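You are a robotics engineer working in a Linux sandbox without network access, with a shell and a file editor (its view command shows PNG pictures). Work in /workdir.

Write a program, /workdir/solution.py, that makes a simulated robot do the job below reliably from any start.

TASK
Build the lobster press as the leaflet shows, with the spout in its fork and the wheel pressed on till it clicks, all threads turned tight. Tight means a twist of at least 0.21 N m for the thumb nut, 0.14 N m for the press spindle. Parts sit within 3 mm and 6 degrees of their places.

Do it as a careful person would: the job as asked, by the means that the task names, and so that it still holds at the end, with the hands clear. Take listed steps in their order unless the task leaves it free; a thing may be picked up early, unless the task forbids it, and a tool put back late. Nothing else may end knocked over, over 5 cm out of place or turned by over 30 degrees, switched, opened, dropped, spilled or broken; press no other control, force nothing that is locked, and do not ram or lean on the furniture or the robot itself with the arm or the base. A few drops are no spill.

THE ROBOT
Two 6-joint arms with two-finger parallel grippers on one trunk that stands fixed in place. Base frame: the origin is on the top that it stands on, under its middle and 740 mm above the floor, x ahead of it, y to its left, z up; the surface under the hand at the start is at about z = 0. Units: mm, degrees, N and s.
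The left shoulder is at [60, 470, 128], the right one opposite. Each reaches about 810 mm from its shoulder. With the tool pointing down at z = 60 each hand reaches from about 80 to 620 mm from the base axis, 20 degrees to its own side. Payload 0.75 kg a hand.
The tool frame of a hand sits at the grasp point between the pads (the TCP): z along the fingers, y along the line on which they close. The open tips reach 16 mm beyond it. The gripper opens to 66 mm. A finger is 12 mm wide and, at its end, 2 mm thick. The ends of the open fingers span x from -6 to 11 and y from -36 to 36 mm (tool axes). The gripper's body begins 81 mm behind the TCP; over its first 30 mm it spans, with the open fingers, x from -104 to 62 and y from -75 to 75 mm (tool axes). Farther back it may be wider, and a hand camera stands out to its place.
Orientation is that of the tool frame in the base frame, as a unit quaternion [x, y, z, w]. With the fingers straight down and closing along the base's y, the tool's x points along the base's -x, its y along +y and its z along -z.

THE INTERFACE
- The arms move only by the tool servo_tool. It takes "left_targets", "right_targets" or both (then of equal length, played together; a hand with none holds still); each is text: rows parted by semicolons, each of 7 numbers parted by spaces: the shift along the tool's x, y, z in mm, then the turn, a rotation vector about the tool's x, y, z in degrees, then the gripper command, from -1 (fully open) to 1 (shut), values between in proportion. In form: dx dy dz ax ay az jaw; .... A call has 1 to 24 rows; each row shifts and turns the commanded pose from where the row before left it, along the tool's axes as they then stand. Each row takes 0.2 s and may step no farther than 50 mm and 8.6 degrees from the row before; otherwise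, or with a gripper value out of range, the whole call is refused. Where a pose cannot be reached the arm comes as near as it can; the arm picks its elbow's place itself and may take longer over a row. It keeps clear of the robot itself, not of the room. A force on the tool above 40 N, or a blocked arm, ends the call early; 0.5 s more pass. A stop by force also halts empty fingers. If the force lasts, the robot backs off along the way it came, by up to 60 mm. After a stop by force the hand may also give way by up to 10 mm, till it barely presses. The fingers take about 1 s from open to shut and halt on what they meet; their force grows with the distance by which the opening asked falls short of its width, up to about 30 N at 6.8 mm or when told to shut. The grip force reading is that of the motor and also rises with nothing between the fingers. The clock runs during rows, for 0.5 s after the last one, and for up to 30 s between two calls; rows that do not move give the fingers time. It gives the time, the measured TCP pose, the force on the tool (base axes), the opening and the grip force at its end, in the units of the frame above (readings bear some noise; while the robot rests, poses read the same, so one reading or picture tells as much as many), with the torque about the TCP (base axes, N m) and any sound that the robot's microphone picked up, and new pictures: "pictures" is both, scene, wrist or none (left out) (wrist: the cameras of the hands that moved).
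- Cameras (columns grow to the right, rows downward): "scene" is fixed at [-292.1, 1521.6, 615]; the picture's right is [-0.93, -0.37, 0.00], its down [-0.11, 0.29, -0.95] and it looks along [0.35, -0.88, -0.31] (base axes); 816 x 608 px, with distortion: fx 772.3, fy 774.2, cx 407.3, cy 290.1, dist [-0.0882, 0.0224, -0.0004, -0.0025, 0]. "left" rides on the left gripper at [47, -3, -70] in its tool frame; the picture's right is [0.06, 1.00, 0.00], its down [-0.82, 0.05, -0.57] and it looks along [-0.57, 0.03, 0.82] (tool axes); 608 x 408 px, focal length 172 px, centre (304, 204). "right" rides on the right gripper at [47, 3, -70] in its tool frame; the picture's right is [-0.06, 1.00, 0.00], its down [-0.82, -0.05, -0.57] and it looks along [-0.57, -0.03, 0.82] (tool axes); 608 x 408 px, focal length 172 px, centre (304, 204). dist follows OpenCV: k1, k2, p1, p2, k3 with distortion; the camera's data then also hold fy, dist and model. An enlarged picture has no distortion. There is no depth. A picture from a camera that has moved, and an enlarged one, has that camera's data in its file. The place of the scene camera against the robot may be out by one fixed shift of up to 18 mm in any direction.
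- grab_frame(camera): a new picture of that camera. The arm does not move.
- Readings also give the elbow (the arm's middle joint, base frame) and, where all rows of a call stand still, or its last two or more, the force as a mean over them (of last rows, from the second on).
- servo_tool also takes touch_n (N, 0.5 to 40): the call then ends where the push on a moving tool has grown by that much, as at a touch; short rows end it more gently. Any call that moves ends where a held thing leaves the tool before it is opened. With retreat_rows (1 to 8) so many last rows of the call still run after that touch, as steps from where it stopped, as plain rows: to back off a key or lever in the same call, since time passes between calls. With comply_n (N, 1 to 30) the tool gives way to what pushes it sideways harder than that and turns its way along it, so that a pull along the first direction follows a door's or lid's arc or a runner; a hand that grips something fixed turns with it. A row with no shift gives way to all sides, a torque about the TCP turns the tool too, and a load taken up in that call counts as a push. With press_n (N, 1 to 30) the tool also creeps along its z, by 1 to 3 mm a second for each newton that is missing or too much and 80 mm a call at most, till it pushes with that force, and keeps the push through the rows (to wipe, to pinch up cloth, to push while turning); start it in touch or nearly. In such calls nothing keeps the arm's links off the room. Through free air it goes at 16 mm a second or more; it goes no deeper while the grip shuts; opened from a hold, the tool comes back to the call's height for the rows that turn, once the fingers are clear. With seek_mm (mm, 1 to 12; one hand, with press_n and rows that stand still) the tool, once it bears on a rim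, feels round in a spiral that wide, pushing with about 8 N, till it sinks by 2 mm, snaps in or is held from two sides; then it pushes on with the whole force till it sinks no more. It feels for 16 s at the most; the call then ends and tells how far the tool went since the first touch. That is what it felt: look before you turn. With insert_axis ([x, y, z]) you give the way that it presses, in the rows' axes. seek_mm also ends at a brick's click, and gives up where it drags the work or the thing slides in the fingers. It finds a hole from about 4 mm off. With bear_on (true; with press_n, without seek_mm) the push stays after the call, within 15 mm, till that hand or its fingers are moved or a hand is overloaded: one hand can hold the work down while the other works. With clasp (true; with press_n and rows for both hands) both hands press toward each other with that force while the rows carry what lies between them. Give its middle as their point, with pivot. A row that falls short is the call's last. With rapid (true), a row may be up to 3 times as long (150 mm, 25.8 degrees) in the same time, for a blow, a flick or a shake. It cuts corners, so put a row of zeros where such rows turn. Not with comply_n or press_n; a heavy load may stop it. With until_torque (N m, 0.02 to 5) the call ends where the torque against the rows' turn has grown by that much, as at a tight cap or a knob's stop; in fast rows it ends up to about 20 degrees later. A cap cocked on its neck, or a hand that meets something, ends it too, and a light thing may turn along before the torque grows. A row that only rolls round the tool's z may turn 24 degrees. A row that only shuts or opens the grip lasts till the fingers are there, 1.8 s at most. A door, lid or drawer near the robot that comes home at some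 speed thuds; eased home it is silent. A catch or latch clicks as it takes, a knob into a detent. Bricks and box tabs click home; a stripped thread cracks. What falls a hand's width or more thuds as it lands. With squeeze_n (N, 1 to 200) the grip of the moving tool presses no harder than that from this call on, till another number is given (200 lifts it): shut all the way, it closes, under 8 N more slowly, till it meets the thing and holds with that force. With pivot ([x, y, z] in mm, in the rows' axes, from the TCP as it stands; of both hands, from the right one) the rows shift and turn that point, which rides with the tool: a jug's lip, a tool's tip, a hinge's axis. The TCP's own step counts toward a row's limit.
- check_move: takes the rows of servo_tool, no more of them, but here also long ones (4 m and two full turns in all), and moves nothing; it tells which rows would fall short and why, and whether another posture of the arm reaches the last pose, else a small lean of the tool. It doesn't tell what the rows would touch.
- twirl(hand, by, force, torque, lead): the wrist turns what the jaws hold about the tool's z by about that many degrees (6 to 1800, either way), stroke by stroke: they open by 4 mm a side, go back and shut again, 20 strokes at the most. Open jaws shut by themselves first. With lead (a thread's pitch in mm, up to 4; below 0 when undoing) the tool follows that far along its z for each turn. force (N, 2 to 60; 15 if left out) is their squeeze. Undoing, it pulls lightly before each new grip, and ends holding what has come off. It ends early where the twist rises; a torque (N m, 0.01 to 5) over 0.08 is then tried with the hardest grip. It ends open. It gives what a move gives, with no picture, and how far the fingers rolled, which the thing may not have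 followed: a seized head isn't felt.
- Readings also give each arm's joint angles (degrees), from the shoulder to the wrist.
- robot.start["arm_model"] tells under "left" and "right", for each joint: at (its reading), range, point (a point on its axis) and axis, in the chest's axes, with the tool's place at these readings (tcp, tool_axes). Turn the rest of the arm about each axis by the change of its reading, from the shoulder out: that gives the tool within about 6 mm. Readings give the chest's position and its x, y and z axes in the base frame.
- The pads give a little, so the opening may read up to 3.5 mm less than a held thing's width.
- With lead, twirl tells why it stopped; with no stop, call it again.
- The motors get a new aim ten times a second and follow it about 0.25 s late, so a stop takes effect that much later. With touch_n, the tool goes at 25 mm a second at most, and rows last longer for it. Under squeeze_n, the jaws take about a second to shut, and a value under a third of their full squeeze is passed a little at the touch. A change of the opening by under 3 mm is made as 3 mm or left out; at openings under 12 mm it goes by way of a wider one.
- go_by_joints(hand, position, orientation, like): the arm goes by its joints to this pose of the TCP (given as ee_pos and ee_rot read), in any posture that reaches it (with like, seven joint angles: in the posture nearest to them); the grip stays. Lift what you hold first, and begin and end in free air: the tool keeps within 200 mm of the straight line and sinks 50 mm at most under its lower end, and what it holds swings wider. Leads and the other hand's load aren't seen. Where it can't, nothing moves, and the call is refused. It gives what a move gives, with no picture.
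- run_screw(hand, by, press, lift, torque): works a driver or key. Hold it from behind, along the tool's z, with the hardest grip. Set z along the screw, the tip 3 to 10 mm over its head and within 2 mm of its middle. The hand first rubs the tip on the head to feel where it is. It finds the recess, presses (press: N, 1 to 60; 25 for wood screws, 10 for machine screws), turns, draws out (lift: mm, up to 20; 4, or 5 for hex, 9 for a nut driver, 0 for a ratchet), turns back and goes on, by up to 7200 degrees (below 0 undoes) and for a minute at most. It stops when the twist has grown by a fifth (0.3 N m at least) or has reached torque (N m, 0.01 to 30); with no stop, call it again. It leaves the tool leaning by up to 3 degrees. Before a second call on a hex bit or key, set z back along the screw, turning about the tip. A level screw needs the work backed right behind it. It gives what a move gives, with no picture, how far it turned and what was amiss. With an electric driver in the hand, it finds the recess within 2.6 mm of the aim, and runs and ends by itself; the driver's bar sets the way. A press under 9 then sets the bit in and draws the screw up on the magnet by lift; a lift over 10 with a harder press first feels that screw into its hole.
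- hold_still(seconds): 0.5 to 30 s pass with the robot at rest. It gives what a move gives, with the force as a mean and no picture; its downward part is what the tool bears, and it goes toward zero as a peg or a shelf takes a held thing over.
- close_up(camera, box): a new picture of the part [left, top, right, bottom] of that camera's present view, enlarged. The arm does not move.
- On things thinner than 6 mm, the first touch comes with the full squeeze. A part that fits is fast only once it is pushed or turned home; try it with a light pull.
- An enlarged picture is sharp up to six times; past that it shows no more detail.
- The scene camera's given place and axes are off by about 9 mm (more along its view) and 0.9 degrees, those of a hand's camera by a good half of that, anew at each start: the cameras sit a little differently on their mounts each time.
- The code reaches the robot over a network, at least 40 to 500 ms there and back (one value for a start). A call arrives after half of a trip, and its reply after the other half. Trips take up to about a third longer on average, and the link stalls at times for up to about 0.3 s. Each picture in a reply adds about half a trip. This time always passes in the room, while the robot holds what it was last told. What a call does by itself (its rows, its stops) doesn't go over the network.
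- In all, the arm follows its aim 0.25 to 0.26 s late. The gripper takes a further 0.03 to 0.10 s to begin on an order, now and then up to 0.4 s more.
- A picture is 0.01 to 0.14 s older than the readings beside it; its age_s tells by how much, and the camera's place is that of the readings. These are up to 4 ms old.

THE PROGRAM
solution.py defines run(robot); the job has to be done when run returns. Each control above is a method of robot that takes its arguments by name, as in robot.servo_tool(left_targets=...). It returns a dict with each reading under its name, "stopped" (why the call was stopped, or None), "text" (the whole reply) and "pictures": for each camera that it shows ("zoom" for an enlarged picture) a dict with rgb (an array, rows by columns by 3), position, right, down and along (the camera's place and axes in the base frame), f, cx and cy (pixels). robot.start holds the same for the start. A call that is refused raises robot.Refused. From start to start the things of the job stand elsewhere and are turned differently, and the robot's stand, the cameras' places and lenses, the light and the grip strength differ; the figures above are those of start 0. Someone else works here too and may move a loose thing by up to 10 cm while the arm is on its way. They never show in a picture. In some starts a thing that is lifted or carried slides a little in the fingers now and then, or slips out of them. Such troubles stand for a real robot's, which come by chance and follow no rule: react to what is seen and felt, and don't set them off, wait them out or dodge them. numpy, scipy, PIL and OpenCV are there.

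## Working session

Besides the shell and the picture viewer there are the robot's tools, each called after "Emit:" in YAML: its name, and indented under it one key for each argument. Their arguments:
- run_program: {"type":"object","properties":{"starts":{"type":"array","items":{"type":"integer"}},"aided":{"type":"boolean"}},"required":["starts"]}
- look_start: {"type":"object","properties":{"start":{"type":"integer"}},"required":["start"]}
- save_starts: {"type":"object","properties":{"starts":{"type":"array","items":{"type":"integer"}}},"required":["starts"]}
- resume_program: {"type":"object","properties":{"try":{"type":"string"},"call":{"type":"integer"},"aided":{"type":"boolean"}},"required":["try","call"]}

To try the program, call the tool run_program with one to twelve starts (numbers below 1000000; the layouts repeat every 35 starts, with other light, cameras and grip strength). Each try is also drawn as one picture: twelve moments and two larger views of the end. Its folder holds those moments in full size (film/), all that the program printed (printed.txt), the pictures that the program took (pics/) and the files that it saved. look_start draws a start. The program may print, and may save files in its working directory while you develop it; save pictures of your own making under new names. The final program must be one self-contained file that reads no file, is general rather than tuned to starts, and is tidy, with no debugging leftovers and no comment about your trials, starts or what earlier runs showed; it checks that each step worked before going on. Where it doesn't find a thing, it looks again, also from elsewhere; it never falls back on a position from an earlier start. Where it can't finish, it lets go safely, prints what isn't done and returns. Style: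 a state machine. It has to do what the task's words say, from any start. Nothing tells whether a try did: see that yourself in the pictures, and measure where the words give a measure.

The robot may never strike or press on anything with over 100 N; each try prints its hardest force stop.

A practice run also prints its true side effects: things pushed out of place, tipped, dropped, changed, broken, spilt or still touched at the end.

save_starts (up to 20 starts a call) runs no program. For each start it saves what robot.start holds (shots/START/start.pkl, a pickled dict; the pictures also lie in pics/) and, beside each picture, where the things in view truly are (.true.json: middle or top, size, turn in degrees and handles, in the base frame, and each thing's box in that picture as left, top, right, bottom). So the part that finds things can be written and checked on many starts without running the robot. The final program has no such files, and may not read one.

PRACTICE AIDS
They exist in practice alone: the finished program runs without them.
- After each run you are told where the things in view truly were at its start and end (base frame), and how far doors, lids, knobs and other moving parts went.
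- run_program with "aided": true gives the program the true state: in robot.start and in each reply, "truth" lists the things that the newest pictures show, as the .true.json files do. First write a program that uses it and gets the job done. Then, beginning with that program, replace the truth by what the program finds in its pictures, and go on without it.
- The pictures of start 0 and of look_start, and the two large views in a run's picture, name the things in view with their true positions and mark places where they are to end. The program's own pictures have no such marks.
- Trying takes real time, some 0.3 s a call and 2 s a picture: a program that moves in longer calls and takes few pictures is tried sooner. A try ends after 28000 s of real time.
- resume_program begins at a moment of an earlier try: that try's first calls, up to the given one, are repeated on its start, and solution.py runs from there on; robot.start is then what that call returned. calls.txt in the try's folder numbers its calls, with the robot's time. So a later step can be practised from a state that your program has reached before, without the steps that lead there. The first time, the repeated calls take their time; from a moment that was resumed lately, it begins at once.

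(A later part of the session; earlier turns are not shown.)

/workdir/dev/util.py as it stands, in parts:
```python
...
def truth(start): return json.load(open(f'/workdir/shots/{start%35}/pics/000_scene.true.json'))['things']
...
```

```bash
cd /workdir/dev; cat e_room.py f_calib.py rec.py e5.py
```

```text
from d_parts import *


# ------------------------------------------------------------------ keeping clear

class Trouble(Exception):
    """A step cannot go on as planned."""


def hand_balls(width):
    """Balls (x, y, z, radius in tool axes) that together hold the hand."""
    finger = [(14, (1, 4, 7), 1.7), (9, (0, 4, 7.5), 2.3), (2, (-2.5, 3, 8.5), 3.4), (-7, (-4, 3, 9), 5),
              (-19, (-7, 2, 10), 6.8), (-33, (-10, 2, 13), 8.5), (-50, (-14, 3, 20), 11), (-68, (-14, 2, 18), 12)]
    balls = [(x, side * (width / 2 + 0.1 * (16 - z) + r - 0.4), z, r)
             for side in (-1, 1) for z, xs, r in finger for x in xs]
    balls += [(x, y, -95, 19) for x in (-14, 14) for y in (-60, -36, -12, 12, 36, 60)]
    balls += [(x, 0, -116, 29) for x in (-78, -50)] + [(-93, y, z, 14) for y in (-14, 14) for z in (-103, -129)]
    balls += [(51, 0, -73, 14), (38, 0, -80, 14)] + [(0, 0, z, 42) for z in (-135, -168, -200)]
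    return np.array(balls)


class Room:
    """The things on the counter, and ways for the arms among them."""

    def __init__(self):
        self.things = []

    def clearance(self, arm, joints, width=None, skip=(), load=None):
        """For each posture, how far the hand, the forearm and a load (points in tool axes) stay from everything."""
        elbow, wrist, tool = arm.linkage.chain(joints)
        balls = hand_balls(arm.width if width is None else width)
        if load is not None:
            balls = np.vstack([balls, np.c_[load, np.zeros(len(load))]])
        points = balls[:, :3] @ np.swapaxes(tool[:, :3, :3], 1, 2) + tool[:, None, :3, 3]
        forearm = wrist[:, None] + np.linspace(0.15, 1, 6)[:, None] * (elbow - wrist)[:, None]
        points, radii = np.concatenate([points, forearm], 1), np.r_[balls[:, 3], np.full(6, 38.0)]
        room = points[..., 2] - radii
        for thing in self.things:
            if thing not in skip:
                near = np.linalg.norm(points - thing.middle, axis=-1) - radii < thing.kind.size + 40
                if near.any():
                    distance = thing.distance(points[near]) - np.broadcast_to(radii, near.shape)[near]
                    room[near] = np.minimum(room[near], distance)
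        return np.minimum(room.min(1), 40)

    def way(self, arm, T):
        """Joint angles for a way to this pose: up, across and down, as low as keeps well clear."""
        linkage, ends = arm.linkage, (arm.tool, T)
        skip, load = ((arm.load.thing,), apply(arm.load.T, arm.load.thing.kind.skin)) if arm.load else ((), None)
        wanted = min(24.0, *(self.clearance(arm, linkage.solve(np.array(ends)), None, skip, load) - 1.5))
        best = (-np.inf, None)
        for height in np.arange(min(E[2, 3] for E in ends), 440, 35):
            up, down = (linkage.solve(between(E, raised(linkage, E, height))) for E in ends)
            count = int(np.abs(down[-1] - up[-1]).max() / 0.02) + 2
            path = np.vstack([up, np.linspace(up[-1], down[-1], count), down[::-1], linkage.solve(T)])
            clear = self.clearance(arm, path[::2], None, skip, load).min()
            if np.abs(np.diff(path, axis=0)).max() < 0.5:
                best = max(best, (clear, path), key=lambda option: option[0])
            if best[0] >= wanted:
                break
        if best[0] < min(wanted, 5.0):
            raise Trouble(f"the {arm.name} arm finds no clear way")
        return best[1]

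    def travel(self, arm, T, speed=46.0):
        stop = arm.follow(self.way(arm, T), speed)
        if stop:
            raise Trouble(f"the {arm.name} arm was stopped on its way: {stop}")

    def vantage(self, arm, point, distance, yaw=0.0, lean=10.0, roll=0.0):
        """A free pose, as like the given one as can be, from which the camera sees the point beyond the fingers.

        The yaw counts from the line between the arm's shoulder and the point.
        """
        outward = heading(point - arm.linkage.shoulder)
        options = [(y, t, r, d) for y in (0, -20, 20, -45, 45) for t in (0, 10, -10, 22, 35, 50)
                   for r in (0, -30, 30) for d in (0, 40, 90)]
        axes = np.array([facing(outward + yaw + y, lean + t) @ about(UP, roll + r) for y, t, r, _ in options])
        poses = np.array([pose(point - R @ (arm.mount[:3, 3] + UP * (distance + option[3])), R)
                          for R, option in zip(axes, options)])
        joints = arm.linkage.solve(poses)
        cost = arm.linkage.strain(joints) + (np.abs(options) / [60, 30, 90, 80]).sum(1)
        for k in np.argsort(cost)[:np.isfinite(cost).sum()]:
            if self.clearance(arm, joints[k:k + 1])[0] > 30:
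                return poses[k]
        return None


def raised(linkage, T, height):
    """The pose lifted to at least this height, and drawn toward the shoulder as far as the reach asks."""
    rise = max(height - T[2, 3], 0.0)
    wrist = T[:3, 3] - linkage.hand * T[:3, 2] - linkage.shoulder
    reach = max(0.96 * (linkage.upper + linkage.fore), np.linalg.norm(wrist))
    beyond = np.hypot(*wrist[:2]) - np.sqrt(max(reach ** 2 - (wrist[2] + rise) ** 2, 150.0 ** 2))
    return shifted(T, UP * rise - level(heading(wrist)) * max(beyond, 0.0))
from e_room import *


# ------------------------------------------------------------------ calibration

def brass(tone):
    """How yellow these logarithmic colours are."""
    return np.minimum(tone[..., 0], tone[..., 1] + 0.15) - tone[..., 2]


def rotated(R, information, pull):
    """Information and pull about a nudge, in other axes."""
    both = np.kron(np.eye(2), R)
    return both @ information @ both.T, both @ pull


class Calibration:
    """Finds the joints' offsets and the cameras' mounts from pictures of the fingers and of the press base."""

    OFFSETS = np.radians([1.5, 0.8, 0.8, 2.0, 2.0, 2.0])

    def __init__(self, arms, base):
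        self.arms, self.base, self.views, self.mounts = arms, base, [], {}

    def find_mount(self, arm, view):
        """Sets the camera's mount by where the fingers show in its picture."""
        view.camera, view.screens = arm.told_mount, []
        shifts = np.array(box(*[np.arange(-18, 18.1, 2)] * 3))
        model = finger_edges(arm.width)
        start = pose(shifts[sweep(view, model, np.eye(4), shifts, 2).argmax()])
        fit = refine([view], model, start, belief(6, 0.5), expected=np.eye(4))
        if fit.share < 0.5:
            raise Trouble(f"the {arm.name} camera does not show the fingers")
        arm.mount = inverse(fit.T) @ arm.told_mount
        self.mounts[arm] = inverse(fit.T), 0.3 * fit.information + belief(6, 0.5)

    def add(self, view, reach, yaws):
        """Looks for the base in a new view, so far round its supposed place; tells whether it showed."""
        poses = [self.base.T @ upright((0, 0, 0), yaw) for yaw in yaws]
        step = 4 if reach < 60 else 8
        fit = search(view, BASE.model, poses, lattice(reach, step), step, belief(12, 3), keep=3 if reach < 60 else 6)
        if fit.share < 0.5 or fit.count < 100:
            return False
        prongs = np.array([(x, -56, 38) for x in (-10.5, 10.5)])
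        turned = fit.T @ upright((0, 0, 0), 180)
        shine = [brass(view.sample(view.tone, view.pixels(apply(T, prongs))[None])).mean() for T in (fit.T, turned)]
        if reach >= 60 and shine[1] > shine[0]:
            fit = refine([view], BASE.model, turned, belief(12, 3), spreads=(3, 2, 1.5, 1.2))
        if not self.views:
            self.base.T = upright(fit.T[:3, 3] * [1, 1, 0], heading(fit.T[:3, 0]))
        self.record(view, fit)
        self.views.append(view)
        self.solve()
        return True

    def record(self, view, fit):
        """Keeps the base's pose before the camera, and how sure it is, given the camera's own small jitter."""
        view.base = inverse(view.camera) @ fit.T
        information, pull = rotated(view.camera[:3, :3].T, 0.25 * fit.information, 0.25 * fit.pull)
        arm = np.eye(6)
        arm[:3, 3:] = np.cross(view.base[:3, 3], np.eye(3))
        damping = np.linalg.inv(np.eye(6) + information @ arm @ np.linalg.inv(belief(0.3, 0.06)) @ arm.T)
        view.information, view.pull, view.share = damping @ information, damping @ pull, fit.share

    def polish(self):
        """Measures all views again from the present solution."""
        for spreads in ((4, 2.5, 1.5, 1.2), (2, 1.2)):
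            for view in self.views:
                self.record(view, refine([view], BASE.model, self.base.T, belief(3, 0.7), spreads=spreads))
            self.solve()

    def solve(self):
        for _ in range(4):
            size = 12 * len(self.arms) + 3
            H, g = np.diag(np.full(size, 1e-6)), np.zeros(size)
            for i, arm in enumerate(self.arms):
                joints, mount = slice(12 * i, 12 * i + 6), slice(12 * i + 6, 12 * i + 12)
                found, information = self.mounts[arm]
                H[joints, joints] += np.diag(self.OFFSETS ** -2)
                g[joints] -= arm.offsets * self.OFFSETS ** -2
                H[mount, mount] += information
                g[mount] += information @ gap(arm.mount @ inverse(arm.told_mount), found)
            for view in self.views:
                i = self.arms.index(view.arm)
                columns = np.r_[12 * i:12 * i + 12, size - 3:size]
                miss = self.miss(view, np.zeros(15))
                J = np.column_stack([self.miss(view, d) - miss for d in 1e-5 * np.eye(15)]) / 1e-5
                H[np.ix_(columns, columns)] += J.T @ view.information @ J
                g[columns] += J.T @ (view.pull - view.information @ miss)
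            d = np.linalg.solve(H, g)
            for i, arm in enumerate(self.arms):
                arm.offsets, arm.mount, base = self.changed(arm, np.r_[d[12 * i:12 * i + 12], d[-3:]])
            self.base.T = base
        for view in self.views:
            view.arm.place(view)

    def changed(self, arm, d):
        mount = nudged(arm.mount @ inverse(arm.told_mount), d[6:12]) @ arm.told_mount
        return arm.offsets + d[:6], mount, nudged(self.base.T, np.r_[d[12:14], 0, 0, 0, d[14]])

    def miss(self, view, d):
        offsets, mount, base = self.changed(view.arm, d)
        return gap(view.base, inverse(view.arm.linkage.forward(view.read + offsets) @ mount) @ base)
import pickle, time, sys, traceback
np.set_printoptions(precision=2, suppress=True, linewidth=200)
LOG=open('dev.txt','w') if __name__!='x' else None
def say(*a): print(*a,file=LOG); LOG.flush()
class Rec:
    def __init__(s,robot):
        s.tag=''; s.r=robot; s.start=robot.start; s.Refused=robot.Refused; s.n=0; s.t=0; s.f=open('log.pkl','wb'); s.put('start',{},robot.start)
    def put(s,n,k,r):
        d={k:v for k,v in r.items() if k!='pictures'}; s.t=r.get('time',s.t)
        d['pictures']={c:{a:(b if a!='rgb' else cv2.imencode('.png',np.asarray(b))[1].tobytes()) for a,b in p.items()} for c,p in r.get('pictures',{}).items()}; d['real']=time.time(); d['tag']=s.tag
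        pickle.dump((n,k,d),s.f); s.f.flush()
        if r.get('truth'): s.truth=r['truth']
        if r.get('stopped'): say('   #',s.n,'STOP',r['stopped'][:150])
    def __getattr__(s,n):
        if n.startswith('_') or n=='truth': raise AttributeError(n)
        def f(**k):
            r=getattr(s.r,n)(**k); s.n+=1; s.put(n,k,r); return r
        return f
def run(robot):
    robot=Rec(robot); room=Room(); arms=[Arm(robot,n) for n in ('left','right')]; L,R=arms
    base=Thing(BASE,upright((300,70,0))); cal=Calibration(arms,base)
    room.things.append(Thing(Kind('wall',[Wire([(np.zeros(3),np.ones(3),UP,1)])],[Solid((610,70,120),(15,330,170),about((0,1,0),30))]),np.eye(4)))
    guard=Thing(Kind('g',[Wire([(np.zeros(3),np.ones(3),UP,1)])],[cuboid((130,480),(-230,430),(0,184))]),np.eye(4)); room.things.append(guard)
    for a in arms:
        cal.find_mount(a,a.view(robot.start['pictures'][a.name])); a.go(shifted(a.tool,UP*max(0,270-a.tool[2,3])))
    rest={a:pose((290,s*300,280),facing(-s*30)) for a,s in zip(arms,(1,-1))}
    room.travel(R,rest[R])
    for a in arms:
        for i,(d,yaw,lean,roll) in enumerate([(400,0,20,0),(330,55,32,-45),(330,-55,32,45),(350,0,50,0),(310,0,12,150),(310,0,20,-100)]):
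            p=base.T[:3,3]+UP*40; T=room.vantage(a,p,d,yaw,lean,roll)
            if T is None: say('no vantage',a.name,i); continue
            room.travel(a,T); e=gap(a.tool,T); robot.tag='cal'
            first=not cal.views
            v=a.look(p+np.array(box((-190,190),(-190,190),(0,))) if first else base.skin)
            t=time.time(); ok=cal.add(v,150 if first else 44,range(0,180,6) if first else range(-8,9,4))
            say(a.name,i,'t',robot.t,'err',e[:3],ok,getattr(v,'share',0),np.degrees(a.offsets),base.T[:3,3],heading(base.T[:3,0]),time.time()-t)
        robot.tag='survey'
        for x in ((290,430) if a is L else (260,400,540)):
            p=np.array([x,310 if a is L else -200,10.]); o=heading(p-a.linkage.shoulder)
            room.travel(a,room.vantage(a,p,350,-o,5,0)); a.look(p+np.array(box((-90,90),(-190,190),(0,))))
        p=np.array([370,310 if a is L else -200,10.]); o=heading(p-a.linkage.shoulder)
        room.travel(a,room.vantage(a,p,380,0,12,(90 if a is L else -90)+o)); a.look()
        room.travel(a,rest[a])
    cal.polish()
    for a in arms: say(a.name,np.degrees(a.offsets),gap(a.told_mount,a.mount)*[1,1,1,57,57,57])
    for v in cal.views: say(v.arm.name,v.share,gap(base.T,v.camera@v.base)*[1,1,1,57,57,57])
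    print(base.T[:3,3],heading(base.T[:3,0]))
```

```bash
cd /workdir/dev; cat util.py show.py fake.py mk.py dimfit.py models0.py; ls ../shots/0 ../shots/0/pics ../runs; cat ../shots/0/pics/*scene.true.json | head -150
```

```text
import json, glob, pickle, sys, os
sys.path.insert(0,'/workdir/dev')
from a_geom import *
np.set_printoptions(precision=2, suppress=True, linewidth=200)
def load(run,n,kind='*'):
    f=sorted(glob.glob(f'/workdir/runs/{run}/pics/{n:03d}_{kind}.png'))[0]; p=json.load(open(f[:-3]+'json')); p['rgb']=cv2.imread(f)[:,:,::-1]
    R=Rotation.from_matrix(np.column_stack([p['right'],p['down'],p['along']])).as_matrix()
    v=View(p,pose(p['position'],R)); v.n=n; return v
def draw(v,items,sc=1.0,img=None,col=(0,255,0),r=0.8):
    im=cv2.resize(v.rgb[:,:,::-1],None,fx=sc,fy=sc,interpolation=cv2.INTER_CUBIC).copy() if img is None else img
    for m,T in items:
        _,_,px,nr=v.outline(m,T,items)
        for p,n in zip(px,nr):
            t=np.array([-n[1],n[0]])*1.2; a=((p+.5)*sc-.5+t)*16; b=((p+.5)*sc-.5-t)*16
            cv2.line(im,tuple(int(x) for x in a),tuple(int(x) for x in b),col,1,cv2.LINE_AA,4)
    return im
def grid(ims,cols,out):
    h=max(i.shape[0] for i in ims); w=max(i.shape[1] for i in ims)
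    ims=[np.pad(i,((0,h-i.shape[0]),(0,w-i.shape[1]),(0,0))) for i in ims]
    while len(ims)%cols: ims.append(ims[0]*0)
    cv2.imwrite(out,np.vstack([np.hstack(ims[k:k+cols]) for k in range(0,len(ims),cols)]))
def label(im,t): cv2.putText(im,str(t),(3,16),0,0.55,(0,255,255),2); return im
def truth(start): return json.load(open(f'/workdir/shots/{start%35}/pics/000_scene.true.json'))['things']
from c_arm import *
CAM=pickle.load(open('/workdir/dev/cam.pkl','rb'))
def mount(v,h,w=66.):
    keep=v.camera; v.camera=CAM[h]; m=finger_edges(w); g=np.arange(-18,18.1,2.); sh=np.array([(a,b,c) for a in g for b in g for c in g])
    T=pose(sh[sweep(v,m,np.eye(4),sh,2).argmax()])
    f=refine([v],m,T,belief(6,.5),expected=np.eye(4)); v.camera=keep
    return inverse(f.T)@CAM[h],f
def runviews(run):
    """hand views with nominal camera, tool reading, true mount"""
    log=pickle.load(open(f'/workdir/runs/{run}/log.pkl','rb')); M={h:mount(load(run,0,h),h)[0] for h in CAM}
    files=[os.path.basename(f) for f in sorted(glob.glob(f'/workdir/runs/{run}/pics/*.png'))]; files=[f for f in files if not f.startswith('000')]
    out=[]; last=log[0][2]; i=0
    for n,k,r in log[1:]:
        if 'left_ee_pos' in r: last=r
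        if r['pictures']:
            f=files[i]; i+=1; h=k.get('camera')
            if h in CAM:
                v=load(run,int(f[:3])); v.h=h; v.tag=r['tag']; v.r=last; v.w=last[h+'_gripper_width']
                v.tool=pose(last[h+'_ee_pos'],v.camera[:3,:3]@CAM[h][:3,:3].T); v.mount=M[h]; v.camera=v.tool@M[h]; v.screens=[(finger_screen(v.w),v.tool)]; out.append(v)
    return out
def locate(v,m,T,reach=40,prior=None,others=()):
    x,y=v.camera[:3,0],v.camera[:3,1]
    best=None
    for yaw in (-4,0,4):
        T1=nudged(T,np.r_[0,0,0,0,0,np.radians(yaw)]); sh=lattice(reach,3,x,y); s=sweep(v,m,T1,sh,3,others)
        if best is None or s.max()>best[0]: best=s.max(),nudged(T1,np.r_[sh[s.argmax()],0,0,0])
    return refine([v],m,best[1],belief(15,4) if prior is None else prior,others,spreads=(10,7,5,3,2,1.5,1.2))
def readlog(run):
    out=[]
    with open(glob.glob(f'/workdir/runs/{run}*/log.pkl')[0] if not os.path.exists(f'/workdir/runs/{run}/log.pkl') else f'/workdir/runs/{run}/log.pkl','rb') as f:
        while True:
            try: out.append(pickle.load(f))
            except EOFError: return out
def pics(log,tag=None):
    out=[]
    for i,(n,k,r) in enumerate(log):
        for c,p in r['pictures'].items():
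            if tag is None or r['tag']==tag:
                p=dict(p); p['rgb']=cv2.imdecode(np.frombuffer(p['rgb'],np.uint8),1); p['call']=i; p['cam']=k.get('camera',c); p['tag']=r['tag']; out.append(p)
    return out
import sys; sys.path.insert(0,'/workdir/dev')
from util import *
# show.py run cols scale (tag | call numbers)
run,cols,sc=sys.argv[1],int(sys.argv[2]),float(sys.argv[3]); P=pics(readlog(run)); sel=sys.argv[4:]
P=[p for p in P if p['tag'] in sel or str(p['call']) in sel or any('-' in s and int(s.split('-')[0])<=p['call']<=int(s.split('-')[1]) for s in sel)]
grid([label(cv2.resize(p['rgb'][:,:,::-1],None,fx=sc,fy=sc,interpolation=cv2.INTER_AREA if sc<1 else cv2.INTER_CUBIC).copy(),f"{p['call']} {p['tag']}") for p in P],cols,'/workdir/v/a.png')
"""kinematic stand-in robot, for catching coding errors: python3 dev/fake.py START"""
import sys,os,pickle,numpy as np
from scipy.spatial.transform import Rotation as Ro
sys.path.insert(0,'/workdir/dev'); import a_geom as g, b_kin as bk
class Fake:
    class Refused(Exception): pass
    def __init__(s,n):
        s.start=pickle.load(open(f'/workdir/shots/{n}/start.pkl','rb')); s.t=0; s.st=dict(s.start)
        s.k={h:bk.Linkage(s.start['arm_model'][h],np.array([0,0,128.])) for h in('left','right')}; s.T={h:k.forward(k.first) for h,k in s.k.items()}
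        cam=lambda p:g.pose(p['position'],np.column_stack([p['right'],p['down'],p['along']]))
        s.m={h:g.inverse(s.T[h])@cam(s.start['pictures'][h]) for h in s.k}; s.q={h:k.first for h,k in s.k.items()}
    def servo_tool(s,**k):
        for h in s.k:
            if h+'_targets' in k:
                rows=k[h+'_targets'].split(';'); assert len(rows)<=24
                for r in rows:
                    v=np.array(r.split(),float); assert np.linalg.norm(v[:3])<=50 and (np.linalg.norm(v[3:6])<=8.6 or (abs(v[3:5]).max()<1e-9 and abs(v[5])<=24)) and abs(v[6])<=1,v
                    s.T[h]=s.T[h]@g.pose(v[:3],g.turn(np.radians(v[3:6]))); s.t+=.2; a=s.k[h].solve(s.T[h]); P=np.radians([0.14, 0.66, 0.44, 0.18, 0.2, 0.24]); s.q[h]=np.clip(s.q[h],a-P,a+P)
                T=s.k[h].forward(s.q[h]); j=np.zeros(7); j[s.k[h].JOINTS]=np.degrees(s.q[h]*s.k[h].signs)
                s.st.update({h+'_ee_pos':T[:3,3],h+'_ee_rot':Ro.from_matrix(T[:3,:3]).as_quat(),h+'_joint angles':j,h+'_gripper_width':33*(1-v[6])})
        s.t+=.75; return dict(s.st,time=s.t,stopped=None,pictures={})
    def pic(s,h):
        C=s.k[h].forward(s.q[h])@s.m[h]; return dict(s.start['pictures'][h],position=C[:3,3],right=C[:3,0],down=C[:3,1],along=C[:3,2])
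    def grab_frame(s,camera): return dict(pictures={camera:s.pic(camera)})
    def close_up(s,camera,box): return dict(pictures={'zoom':s.pic(camera)})
if __name__=='__main__':
    os.makedirs('/tmp/fake',exist_ok=True); os.chdir('/tmp/fake'); sys.path.insert(0,'/workdir'); import solution; solution.run(Fake(int(sys.argv[1]))); print(open('dev.txt').read())
import sys,re
# usage: mk.py part part ... -> solution.py
out=[]
for p in sys.argv[1:]:
    t=open(f'/workdir/dev/{p}.py').read()
    t=re.sub(r'(?m)^from [a-z]_\w+ import \*\n','',t)
    out.append(t.strip('\n'))
open('/workdir/solution.py','w').write('\n\n\n'.join(out)+'\n')
from util import *
def dimfit(builder,d,free,obs,spreads=(5,3,2,1.5,1.2,1.2),sig=2.0,pri=None,verbose=True):
    """obs: list of dict(v=view,g=group key,rel=fixed pose applied after group pose, prior); poses dict g->T"""
    views,poses=obs; d=dict(d); d0=dict(d); keys=list(poses); P0={k:poses[k].copy() for k in keys}
    n=len(free)
    for spread in spreads:
        cache={}
        def mods(o):
            k=o.get('arg')
            if k not in cache: cache[k]=[builder(d,k)]+[builder({**d,f:d[f]+1e-3},k) for f in free]
            return cache[k]
        Js=[];ms=[];ws=[];sh=[]
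        for o in views:
            v=o['v']; T=poses[o['g']]; M=mods(o)
            idx,pts,px,nr=v.outline(M[0],T,o.get('others',()))
            if len(idx)<4: sh.append((0,0)); continue
            miss,w=nearest_edges(v.contrast(px,nr,int(2.5*spread)+2),spread)
            c=v.local(pts); sl=(np.c_[nr,-(nr*c[:,:2]).sum(1)/c[:,2]]*(v.f/c[:,2:]))@v.camera[:3,:3].T
            J=np.zeros((len(idx),n+6*len(keys))); k=keys.index(o['g'])
            J[:,n+6*k:n+6*k+6]=np.c_[sl,np.cross(pts-T[:3,3],sl)]
            eye=apply(inverse(T),v.eye); p0=M[0].all_edges(eye)[0]
            for i in range(n):
                p1=M[i+1].all_edges(eye)[0]
                if p1.shape==p0.shape:
                    dp=(p1-p0)[idx]/1e-3
                    if np.abs(dp).max()<200: J[:,i]=((dp@T[:3,:3].T)*sl).sum(1)
            Js.append(J);ms.append(miss);ws.append(w); sh.append((np.mean((abs(miss)<1.3)&(w>.15)),len(idx)))
        J=np.vstack(Js);m=np.concatenate(ms);wt=np.concatenate(ws)
        H0=np.zeros((J.shape[1],)*2); pull=np.zeros(J.shape[1])
        for i,f in enumerate(free): H0[i,i]=sig**-2; pull[i]=d0[f]-d[f]
        for k,g in enumerate(keys):
            s=slice(n+6*k,n+6*k+6); H0[s,s]=(pri[g] if isinstance(pri,dict) else pri); pull[s]=gap(poses[g],P0[g])
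        x=np.zeros(J.shape[1])
        for _ in range(6):
            w=wt/(1+((m-J@x)/(.6*spread))**2)**2/(1+.25*spread**2); H=J.T@(J*w[:,None])+H0; x=np.linalg.solve(H,J.T@(w*m)+H0@pull)
        for i,f in enumerate(free): d[f]+=x[i]
        for k,g in enumerate(keys): poses[g]=nudged(poses[g],x[n+6*k:n+6*k+6])
    sd=np.sqrt(np.diag(np.linalg.inv(H)))
    if verbose:
        print(' '.join(f'{f}={d[f]:.2f}({sd[i]:.2f})' for i,f in enumerate(free))); print('share',' '.join(f'{a:.2f}/{b}' for a,b in sh[:30]))
    return d,poses
from a_geom import *
S=1
D=dict(
 base=dict(h=20.5,hx=109.3,hy=65.3,bev=3.0,b0=5.0,lug_r=50.8,lug_a=45.,lug_b=38.,lug_l=8.,lug_t=3.65,lug_h=7.,lug_g=10.3,lug_w=2.0,lug_e=1.75,fx=10.5,fy=56.,ft=3.,fl=6.,fh=17.,fg=20.,fw=1.3,rx=85.,rr=3.9,top=184.,thr=170.,tipr=2.9,tiph=2.4),
 pot=dict(R=46.0,r=43.1,h=62.0,floor=3.0,hx=5.7,hy=73.0,hz0=42.8,hz1=59.6,sr=5.7,sz=16.0,sl=68.0),
 basket=dict(R=41.5,r=38.5,h=84.,band=58.,foot=6.),
 plunger=dict(R=37.0,t=4.0,t2=8.0,r=11.0,h=41.5),
 column=dict(R=12.5,f=8.0,neck=8.5,nz=11.0,bead=10.8,bz=16.0,r0=8.7,z0=21.0,r1=9.9,h=135.0,bore=4.4,ch=6.0),
 yoke=dict(L=85.0,R=19.8,H=22.0,r=14.0,h=14.0,w=8.5,bh=13.4,b0=0.8,bore=4.5,ch=6.0,Bore=6.4,Ch=8.0,z0=0.0),
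 nut=dict(R=13.8,h=14.0,r=11.6,H=28.0,c=14.0),
 spindle=dict(r=5.0,p=36.0,tr=6.3,c0=47.5,c1=67.0,R=15.0,sr=3.7,H=80.0,cb=1.0),
 wheel=dict(R=40.0,t=4.0,z=16.0,hr=11.8,H=30.0,hb=0.8,sr=2.6,sz=16.0),
 tray=dict(hx=125.4,hy=135.5,h=14.2,t=2.,b0=6.),
)
class N:
    def __init__(s,d): s.__dict__.update(d)
ALONG_Y=about([1,0,0],-90); ALONG_X=about([0,1,0],90)
def gable(l,t,h,g,w,e=0): return box((-t,t),(-l,l),(0,h))+box((-w,w),(-l+e,l-e),(g,))
def base(d):
    sh=[Block(box((d.bev-d.hx,d.hx-d.bev),(d.bev-d.hy,d.hy-d.bev),(d.b0,d.h-d.bev)),step=6,margin=3,rounding=d.bev)]
    for a in (d.lug_a,180-d.lug_a,180+d.lug_b,-d.lug_b): sh.append(Block(gable(d.lug_l,d.lug_t,d.lug_h,d.lug_g,d.lug_w,d.lug_e),upright(level(a)*d.lug_r+UP*d.h,a),step=3))
    for s in (-1,1): sh.append(Block(gable(d.fl,d.ft,d.fh,d.fg,d.fw,1.7),upright((s*d.fx,-d.fy,d.h)),step=3))
    for s in (-1,1): sh.append(Lathe([(d.rr,d.h,S),(d.rr,d.thr,S),(d.rr,d.top-d.tiph),(d.tipr,d.top,S),(0,d.top)],pose((s*d.rx,0,0))))
    return Model(*sh)
def pot(d):
    return Model(Lathe([(0,0),(d.R,0,S),(d.R,d.h,S),(d.r,d.h,S),(d.r,d.floor),(0,d.floor)]),
      Block(box((2-d.hx,d.hx-2),(d.R-2,d.hy-2),(d.hz0+2,d.hz1-2)),margin=1,step=2.5,rounding=2),
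      Lathe([(d.sr,d.R),(d.sr,d.sl),(0,d.sl)],pose((0,0,d.sz),about([1,0,0],90))))
def basket(d): return Model(Lathe([(0,0),(d.R,0,S),(d.R,d.h,S),(d.r,d.h,S),(d.r,50),(0,50)]))
def plunger(d): return Model(Lathe([(0,0),(d.R,0,S),(d.R,d.t,S),(d.r,d.t2,S),(d.r,d.h,S),(0,d.h)]))
def column(d):
    half=[(d.bore,d.ch-d.bore,S),(d.ch,0,S),(d.R,0,S),(d.R,d.f,S),(d.neck,d.nz),(d.bead,d.bz),(d.r0,d.z0),((d.r0+3*d.r1)/4,(d.z0+d.h/2)/2)]
    return Model(Lathe(half+[(d.r1,d.h/2)]+[(p[0],d.h-p[1],*p[2:]) for p in half[::-1]]+[half[0][:2]]))
def yoke(d):
    def boss(R,h,b,c,x,z0): return Lathe([(b,z0+c-b),(c,z0,S),(R,z0,S),(R,z0+h,S),(c,z0+h,S),(b,z0+h-c+b,S),(b,z0+c-b)],pose((x,0,0)),step=3)
    return Model(boss(d.R,d.H,d.Bore,d.Ch,0,0),*[boss(d.r,d.h,d.bore,d.ch,s*d.L,d.z0) for s in (-1,1)],
       *[Block(box((s*15,s*(d.L-9)),(-d.w,d.w),(d.b0,d.bh)),margin=3,keep=lambda a:abs(a[0])>.5) for s in (-1,1)])
def nut(d):
    return Model(Lathe([(0,0),(d.R,0,S),(d.R,d.h,S),(d.r,d.h,S)]+[(d.r*np.cos(a),d.c+(d.H-d.c)*np.sin(a)) for a in np.radians(np.arange(10,91,10))],step=2.5))
def spindle(d):
    return Model(Lathe([(0,0),(d.r-1,0,S),(d.r,1),(d.r,d.p),(d.tr-.5,d.p+1),(d.tr-.5,d.c0),(d.R-d.cb,d.c0,S),(d.R,d.c0+d.cb),(d.R,d.c1-d.cb),(d.R-d.cb,d.c1,S),(d.sr,d.c1),(d.sr,d.H-1),(d.sr-1,d.H,S),(0,d.H)],step=2.5))
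def wheel(d):
    return Model(Lathe([(0,0),(d.hr,0,S),(d.hr,d.H-d.hb),(d.hr-d.hb,d.H,S),(0,d.H)],step=3),
       Torus(d.R,d.t,d.z),*[Lathe([(d.sr,d.hr),(d.sr,d.R-d.t)],pose((0,0,d.sz),about(UP,a)@ALONG_X)) for a in range(0,360,60)])
def tray(d):
    return Model(Block(box((d.t-d.hx,d.hx-d.t),(d.t-d.hy,d.hy-d.t),(d.b0,d.h-d.t)),step=8,margin=14,rounding=d.t,keep=lambda a:abs(a[2])<.5))
BUILD=dict(base=base,pot=pot,basket=basket,plunger=plunger,column=column,yoke=yoke,nut=nut,spindle=spindle,wheel=wheel,tray=tray)
def build(n,d=None): return BUILD[n](N(d or D[n]))
../runs:
003_start0
004_start0
004_start1
005_start0
006_start0
007_start0
007_start11
007_start16
007_start3
007_start6
007_start9
008_start0
008_start3
009_start3
010_start0
010_start10
010_start13
010_start2
010_start21
010_start5
011_start0

../shots/0:
pics
start.pkl

../shots/0/pics:
000_left.json
000_left.png
000_left.true.json
000_right.json
000_right.png
000_right.true.json
000_scene.json
000_scene.png
000_scene.true.json
{"time_s": 0.0, "things": [{"name": "press base", "centre": [272.0, 55.0, 92.0], "size": [220.0, 132.0, 184.0], "yaw": 161.0, "tilt": 0, "foot_top_z": [0.0, 184.0], "box": [348, 241, 463, 343]}, {"name": "juice pot", "centre": [267.0, 390.0, 36.0], "size": [92.0, 156.0, 62.0], "yaw": -80.0, "tilt": 1, "foot_top_z": [4.0, 68.0], "box": [296, 351, 382, 404]}, {"name": "shell basket", "centre": [279.0, 267.0, 46.0], "size": [83.0, 83.0, 84.0], "yaw": -91.0, "tilt": 0, "foot_top_z": [4.0, 88.0], "box": [338, 318, 383, 374]}, {"name": "plunger", "centre": [440.0, 385.0, 25.0], "size": [74.0, 74.0, 42.0], "yaw": -91.0, "tilt": 0, "foot_top_z": [4.0, 46.0], "box": [237, 355, 277, 385]}, {"name": "column", "centre": [453.0, -125.0, 72.0], "size": [25.0, 25.0, 135.0], "yaw": -90.0, "tilt": 0,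 "foot_top_z": [4.0, 139.0], "box": [357, 239, 368, 295]}, {"name": "column", "centre": [453.0, -200.0, 72.0], "size": [25.0, 25.0, 135.0], "yaw": -90.0, "tilt": 0, "foot_top_z": [4.0, 139.0], "box": [370, 232, 380, 287]}, {"name": "yoke", "centre": [368.0, -200.0, 25.0], "size": [198.0, 38.0, 22.0], "yaw": -90.0, "tilt": 0, "foot_top_z": [14.0, 36.0], "box": [388, 269, 417, 297]}, {"name": "thumb nut", "centre": [293.0, -305.0, 18.0], "size": [28.0, 27.0, 28.0], "yaw": -49.0, "tilt": 0, "foot_top_z": [4.0, 32.0], "box": [447, 269, 454, 281]}, {"name": "thumb nut", "centre": [277.0, -197.0, 18.0], "size": [28.0, 27.0, 28.0], "yaw": 88.0, "tilt": 0, "foot_top_z": [4.0, 32.0]}, {"name": "press spindle", "centre": [418.0, -318.0, 19.0], "size": [30.0, 30.0, 80.0], "yaw": -100.0, "tilt": 90, "foot_top_z": [4.0, 34.0], "box": [396, 263, 414, 275]}, {"name": "hand wheel", "centre": [402.0, 261.0, 19.0], "size": [93.0, 93.0, 30.0], "yaw": -174.0, "tilt": 0, "foot_top_z": [4.0, 34.0], "box": [284, 339, 329, 359]}, {"name": "peg drainer", "centre": [363.0, -200.0, 17.0], "size": [250.0, 270.0, 34.0], "yaw": -90.0, "tilt": 0, "foot_top_z": [0.0, 34.0], "box": [339, 265, 473, 309]}, {"name": "pot tray", "centre": [351.0, 327.0, 8.0], "size": [250.0, 270.0, 16.0], "yaw": -91.0, "tilt": 0, "foot_top_z": [0.0, 16.0], "box": [219, 336, 400, 414]}, {"name": "lobster press leaflet", "centre": [615.0, -12.0, 133.0], "size": [420.0, 193.0, 265.0], "yaw": -89.0, "tilt": 0, "foot_top_z": [0.0, 265.0], "box": [198, 176, 354, 338]}]}
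```

View /workdir/start0/pics/000_scene.png

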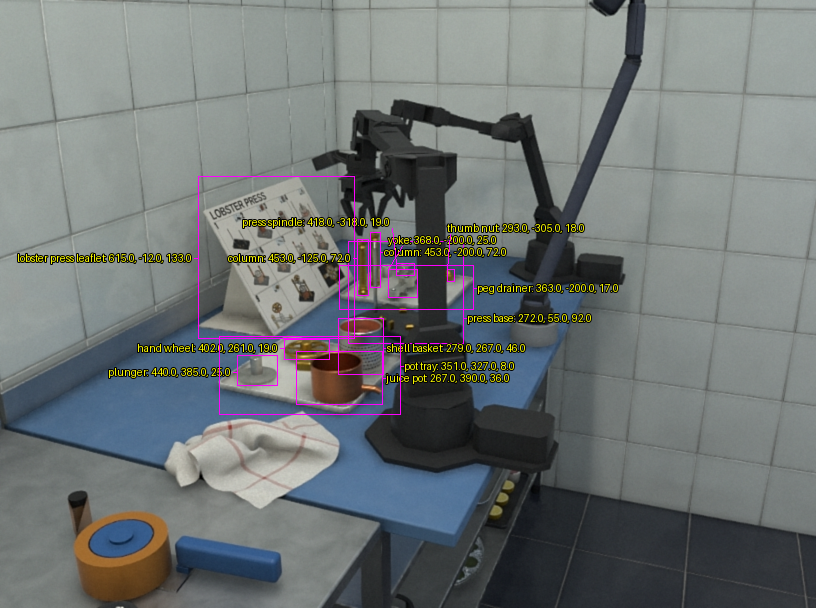

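```bash
cd /workdir; python3 dev/show.py 010_start5 3 0.85 survey; cat runs/010_start5/dev.txt; python3 - <<'E'
import sys; sys.path.insert(0,'/workdir/dev')
from util import *
for s in range(35):
    T=truth(s)
    def f(n): return ' '.join(f"({t['centre'][0]:.0f},{t['centre'][1]:.0f},{t['centre'][2]:.0f} y{t['yaw']:.0f} t{t['tilt']})" for t in T if t['name']==n)
    print(s,'B',f('press base'),'Y',f('yoke'),'S',f('press spindle'),'N',' '.join(f"({t['centre'][0]:.0f},{t['centre'][1]:.0f},{t['centre'][2]:.0f})" for t in T if t['name']=='thumb nut'))
E
```

```text
left 0 t 7.0 err [ 2.54 -0.26 -1.44] True 0.851145038167939 [-0.    0.24  0.22  0.99  0.63  0.36] [305.15 120.35   0.  ] -4.212356946162082 1.2960247993469238
left 1 t 11.3 err [-17.9    9.63 -19.92] True 0.8544061302681992 [ 0.   -0.12  0.45  1.73  1.02 -2.42] [305.74 125.55   0.  ] -0.9984385093800806 0.37660884857177734
left 2 t 18.8 err [-38.78  71.62 -25.09] True 0.9142857142857143 [ 0.   -0.03  0.38  1.85  0.96 -2.34] [306.77 124.72   0.  ] -1.2004018839627422 0.37255859375
left 3 t 20.1 err [-145.57  119.31  -46.69] True 0.9081885856079405 [ 0.   -0.04  0.37  1.87  0.98 -2.35] [306.89 124.73   0.  ] -1.219950282471032 0.3830111026763916
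left 4 t 21.6 err [-113.11   34.11  -38.28] True 0.8967254408060453 [ 0.   -0.06  0.39  1.87  0.97 -2.33] [306.82 124.71   0.  ] -1.2647066906185194 0.5111479759216309
left 5 t 23.9 err [-50.62  79.09 -36.87] True 0.9410029498525073 [-0.   -0.06  0.38  1.87  0.97 -2.32] [306.83 124.66   0.  ] -1.2693578376647403 0.4230198860168457
right 0 t 46.3 err [ 0.59 -3.34  4.17] True 0.7676579925650557 [ 1.74  0.44 -0.45 -3.42 -0.07  3.3 ] [302.74 121.2    0.  ] -1.7498345672849154 0.46538281440734863
right 1 t 49.9 err [-1.39 -1.46  0.84] True 0.8326923076923077 [ 1.78  0.23 -0.21 -3.48  0.09  3.41] [302.66 121.1    0.  ] -1.7434691960782143 0.39958906173706055
right 2 t 55.2 err [-0.38 -0.5   3.98] True 0.7624750499001997 [ 1.7   0.16 -0.16 -3.41  0.23  3.21] [302.3  120.57   0.  ] -1.6945141054046478 0.4491291046142578
right 3 t 58.7 err [-5.48  1.67 -4.5 ] True 0.8443579766536965 [ 1.66 -0.04  0.19 -3.36  0.07  3.02] [302.11 119.94   0.  ] -1.5317237674071542 0.5114119052886963
right 4 t 64.3 err [ 0.54 -0.44 -1.81] True 0.7385229540918163 [ 1.55  0.03  0.14 -3.31  0.08  2.86] [302.52 120.05   0.  ] -1.3932634172875127 0.545825719833374
right 5 t 72.5 err [ 6.83  2.65 -1.39] True 0.7981220657276995 [ 1.51  0.08  0.1  -3.25  0.08  2.81] [302.66 119.98   0.  ] -1.3031682625912258 0.4922337532043457
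left [-0.83  0.21 -0.02  1.87  1.02 -2.84] [ 3.73  1.99 -2.67 -0.7  -0.25 -0.64]
right [ 1.5   0.08  0.12 -3.26  0.04  2.85] [ 6.69 -0.65 -3.84  0.31 -0.06  0.27]
left 0.8568702290076335 [-0.02  0.58  0.83 -0.12 -0.    0.03]
left 0.8563218390804598 [-0.17 -0.4   0.33 -0.21 -0.09  0.08]
left 0.9119047619047619 [-0.13 -0.23 -0.35 -0.11  0.13 -0.09]
left 0.9084158415841584 [-0.22 -0.27 -0.61 -0.02  0.15 -0.09]
left 0.8816120906801007 [-0.31 -0.06 -0.5   0.07  0.11 -0.12]
left 0.911504424778761 [-0.04  0.06 -0.44  0.09  0.04 -0.1 ]
right 0.7825278810408922 [ 0.3   0.32 -0.44  0.28 -0.02  0.12]
right 0.8346153846153846 [-0.2   0.03 -0.29  0.    0.17  0.05]
right 0.75 [ 0.23  0.12 -0.58  0.09 -0.07 -0.11]
right 0.8521400778210116 [-0.38  0.    0.77 -0.03  0.13  0.13]
right 0.7345309381237525 [-0.4   0.22 -0.04  0.01  0.   -0.02]
right 0.795774647887324 [ 0.42 -0.4   0.47  0.15 -0.05  0.02]
0 B (272,55,92 y161 t0) Y (368,-200,25 y-90 t0) S (418,-318,19 y-100 t90) N (293,-305,18) (277,-197,18)
1 B (254,79,92 y-26 t0) Y (363,-181,25 y-93 t0) S (282,-322,17 y-90 t94) N (299,-169,18) (312,-87,18)
2 B (355,94,92 y-166 t0) Y (371,-263,25 y112 t1) S (453,-275,44 y-90 t0) N (337,-128,18) (246,-305,18)
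3 B (346,79,92 y-99 t0) Y (361,-208,25 y-92 t0) S (292,-111,19 y-18 t90) N (239,-138,18) (302,-295,18)
4 B (249,70,92 y-110 t0) Y (361,-204,25 y-92 t0) S (314,-108,19 y-90 t90) N (543,-179,14) (239,-231,18)
5 B (308,120,92 y-1 t0) Y (354,-78,24 y68 t5) S (491,-242,19 y-63 t90) N (214,-188,14) (293,-277,18)
6 B (285,77,92 y-93 t0) Y (279,-90,24 y11 t0) S (479,-332,17 y-118 t95) N (286,-188,18) (331,-284,18)
7 B (273,43,92 y-179 t0) Y (373,-328,24 y108 t8) S (281,-302,19 y17 t90) N (308,-158,18) (246,-167,18)
8 B (248,65,92 y-96 t0) Y (368,-206,25 y-90 t0) S (332,-339,17 y-58 t95) N (404,-62,14) (271,-158,18)
9 B (356,52,92 y171 t0) Y (373,-196,25 y-87 t0) S (477,-255,19 y-172 t90) N (253,-182,18) (305,-198,18)
10 B (266,97,92 y-12 t0) Y (321,-194,20 y3 t3) S (645,-249,15 y0 t90) N (318,-101,18) (311,-284,18)
11 B (333,65,92 y-137 t0) Y (367,-202,25 y-89 t0) S (461,-248,19 y174 t90) N (313,-131,18) (301,-284,18)
12 B (264,85,92 y-157 t0) Y (394,-317,22 y143 t10) S (491,-42,15 y-27 t90) N (300,-74,18) (250,-265,18)
13 B (357,52,92 y-26 t0) Y (369,-285,24 y-83 t1) S (307,-116,19 y-37 t90) N (289,-282,18) (214,-213,14)
14 B (288,79,92 y-88 t0) Y (402,-221,15 y89 t0) S (501,-341,15 y-43 t90) N (245,-125,18) (264,-203,18)
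15 B (301,87,92 y19 t0) Y (356,-227,25 y76 t0) S (275,-133,19 y54 t90) N (253,-191,18) (324,-92,18)
16 B (367,55,92 y-162 t0) Y (378,-198,25 y-91 t0) S (261,-235,19 y-85 t90) N (272,-178,18) (297,-290,18)
17 B (361,64,92 y-154 t0) Y (368,-200,25 y-90 t0) S (299,-128,19 y-99 t90) N (304,-200,18) (250,-265,18)
18 B (340,80,92 y-17 t0) Y (368,-200,25 y-90 t0) S (467,-347,15 y-109 t90) N (303,-93,18) (301,-295,18)
19 B (370,83,92 y169 t0) Y (368,-200,25 y-90 t0) S (396,-65,17 y74 t95) N (282,-190,18) (299,-339,14)
20 B (336,70,92 y28 t0) Y (364,-204,25 y-91 t0) S (258,-121,19 y45 t90) N (291,-113,18) (473,-265,18)
21 B (368,37,92 y-170 t0) Y (372,-193,25 y-89 t0) S (309,-99,19 y-19 t90) N (301,-293,18) (274,-188,18)
22 B (361,54,92 y24 t0) Y (382,-326,24 y-93 t1) S (486,-291,19 y145 t90) N (309,-185,18) (304,-272,18)
23 B (272,77,92 y36 t0) Y (295,-109,20 y-2 t3) S (287,-294,19 y36 t90) N (430,-59,14) (487,-340,14)
24 B (240,67,92 y-160 t0) Y (382,-196,25 y101 t0) S (450,-52,17 y81 t95) N (286,-296,18) (308,-178,18)
25 B (340,69,92 y-179 t0) Y (368,-200,25 y-90 t0) S (505,-305,17 y35 t95) N (316,-134,18) (275,-294,18)
26 B (342,60,92 y168 t0) Y (385,-319,22 y53 t8) S (209,-157,16 y179 t94) N (352,-75,18) (260,-287,18)
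27 B (295,56,92 y-93 t0) Y (379,-178,25 y97 t0) S (291,-104,19 y-163 t90) N (243,-172,18) (268,-276,18)
28 B (346,58,92 y-10 t0) Y (370,-183,25 y-89 t0) S (409,-365,15 y103 t90) N (257,-130,18) (310,-217,18)
29 B (240,74,92 y-41 t0) Y (368,-200,25 y-90 t0) S (438,-246,19 y15 t90) N (467,-308,18) (297,-230,18)
30 B (270,48,92 y-161 t0) Y (391,-330,23 y-105 t5) S (488,-83,19 y84 t90) N (285,-293,18) (216,-213,14)
31 B (320,32,92 y2 t0) Y (331,-194,21 y-91 t20) S (387,-337,16 y-67 t93) N (244,-172,18) (250,-252,18)
32 B (324,66,92 y155 t0) Y (354,-254,25 y102 t1) S (478,-296,19 y84 t90) N (304,-98,18) (283,-190,18)
33 B (247,68,92 y18 t0) Y (409,-76,24 y-177 t0) S (528,-319,15 y-3 t90) N (279,-121,18) (422,-298,18)
34 B (235,63,92 y28 t0) Y (368,-200,25 y-90 t0) S (504,-314,17 y-39 t95) N (246,-127,18) (278,-281,18)
```

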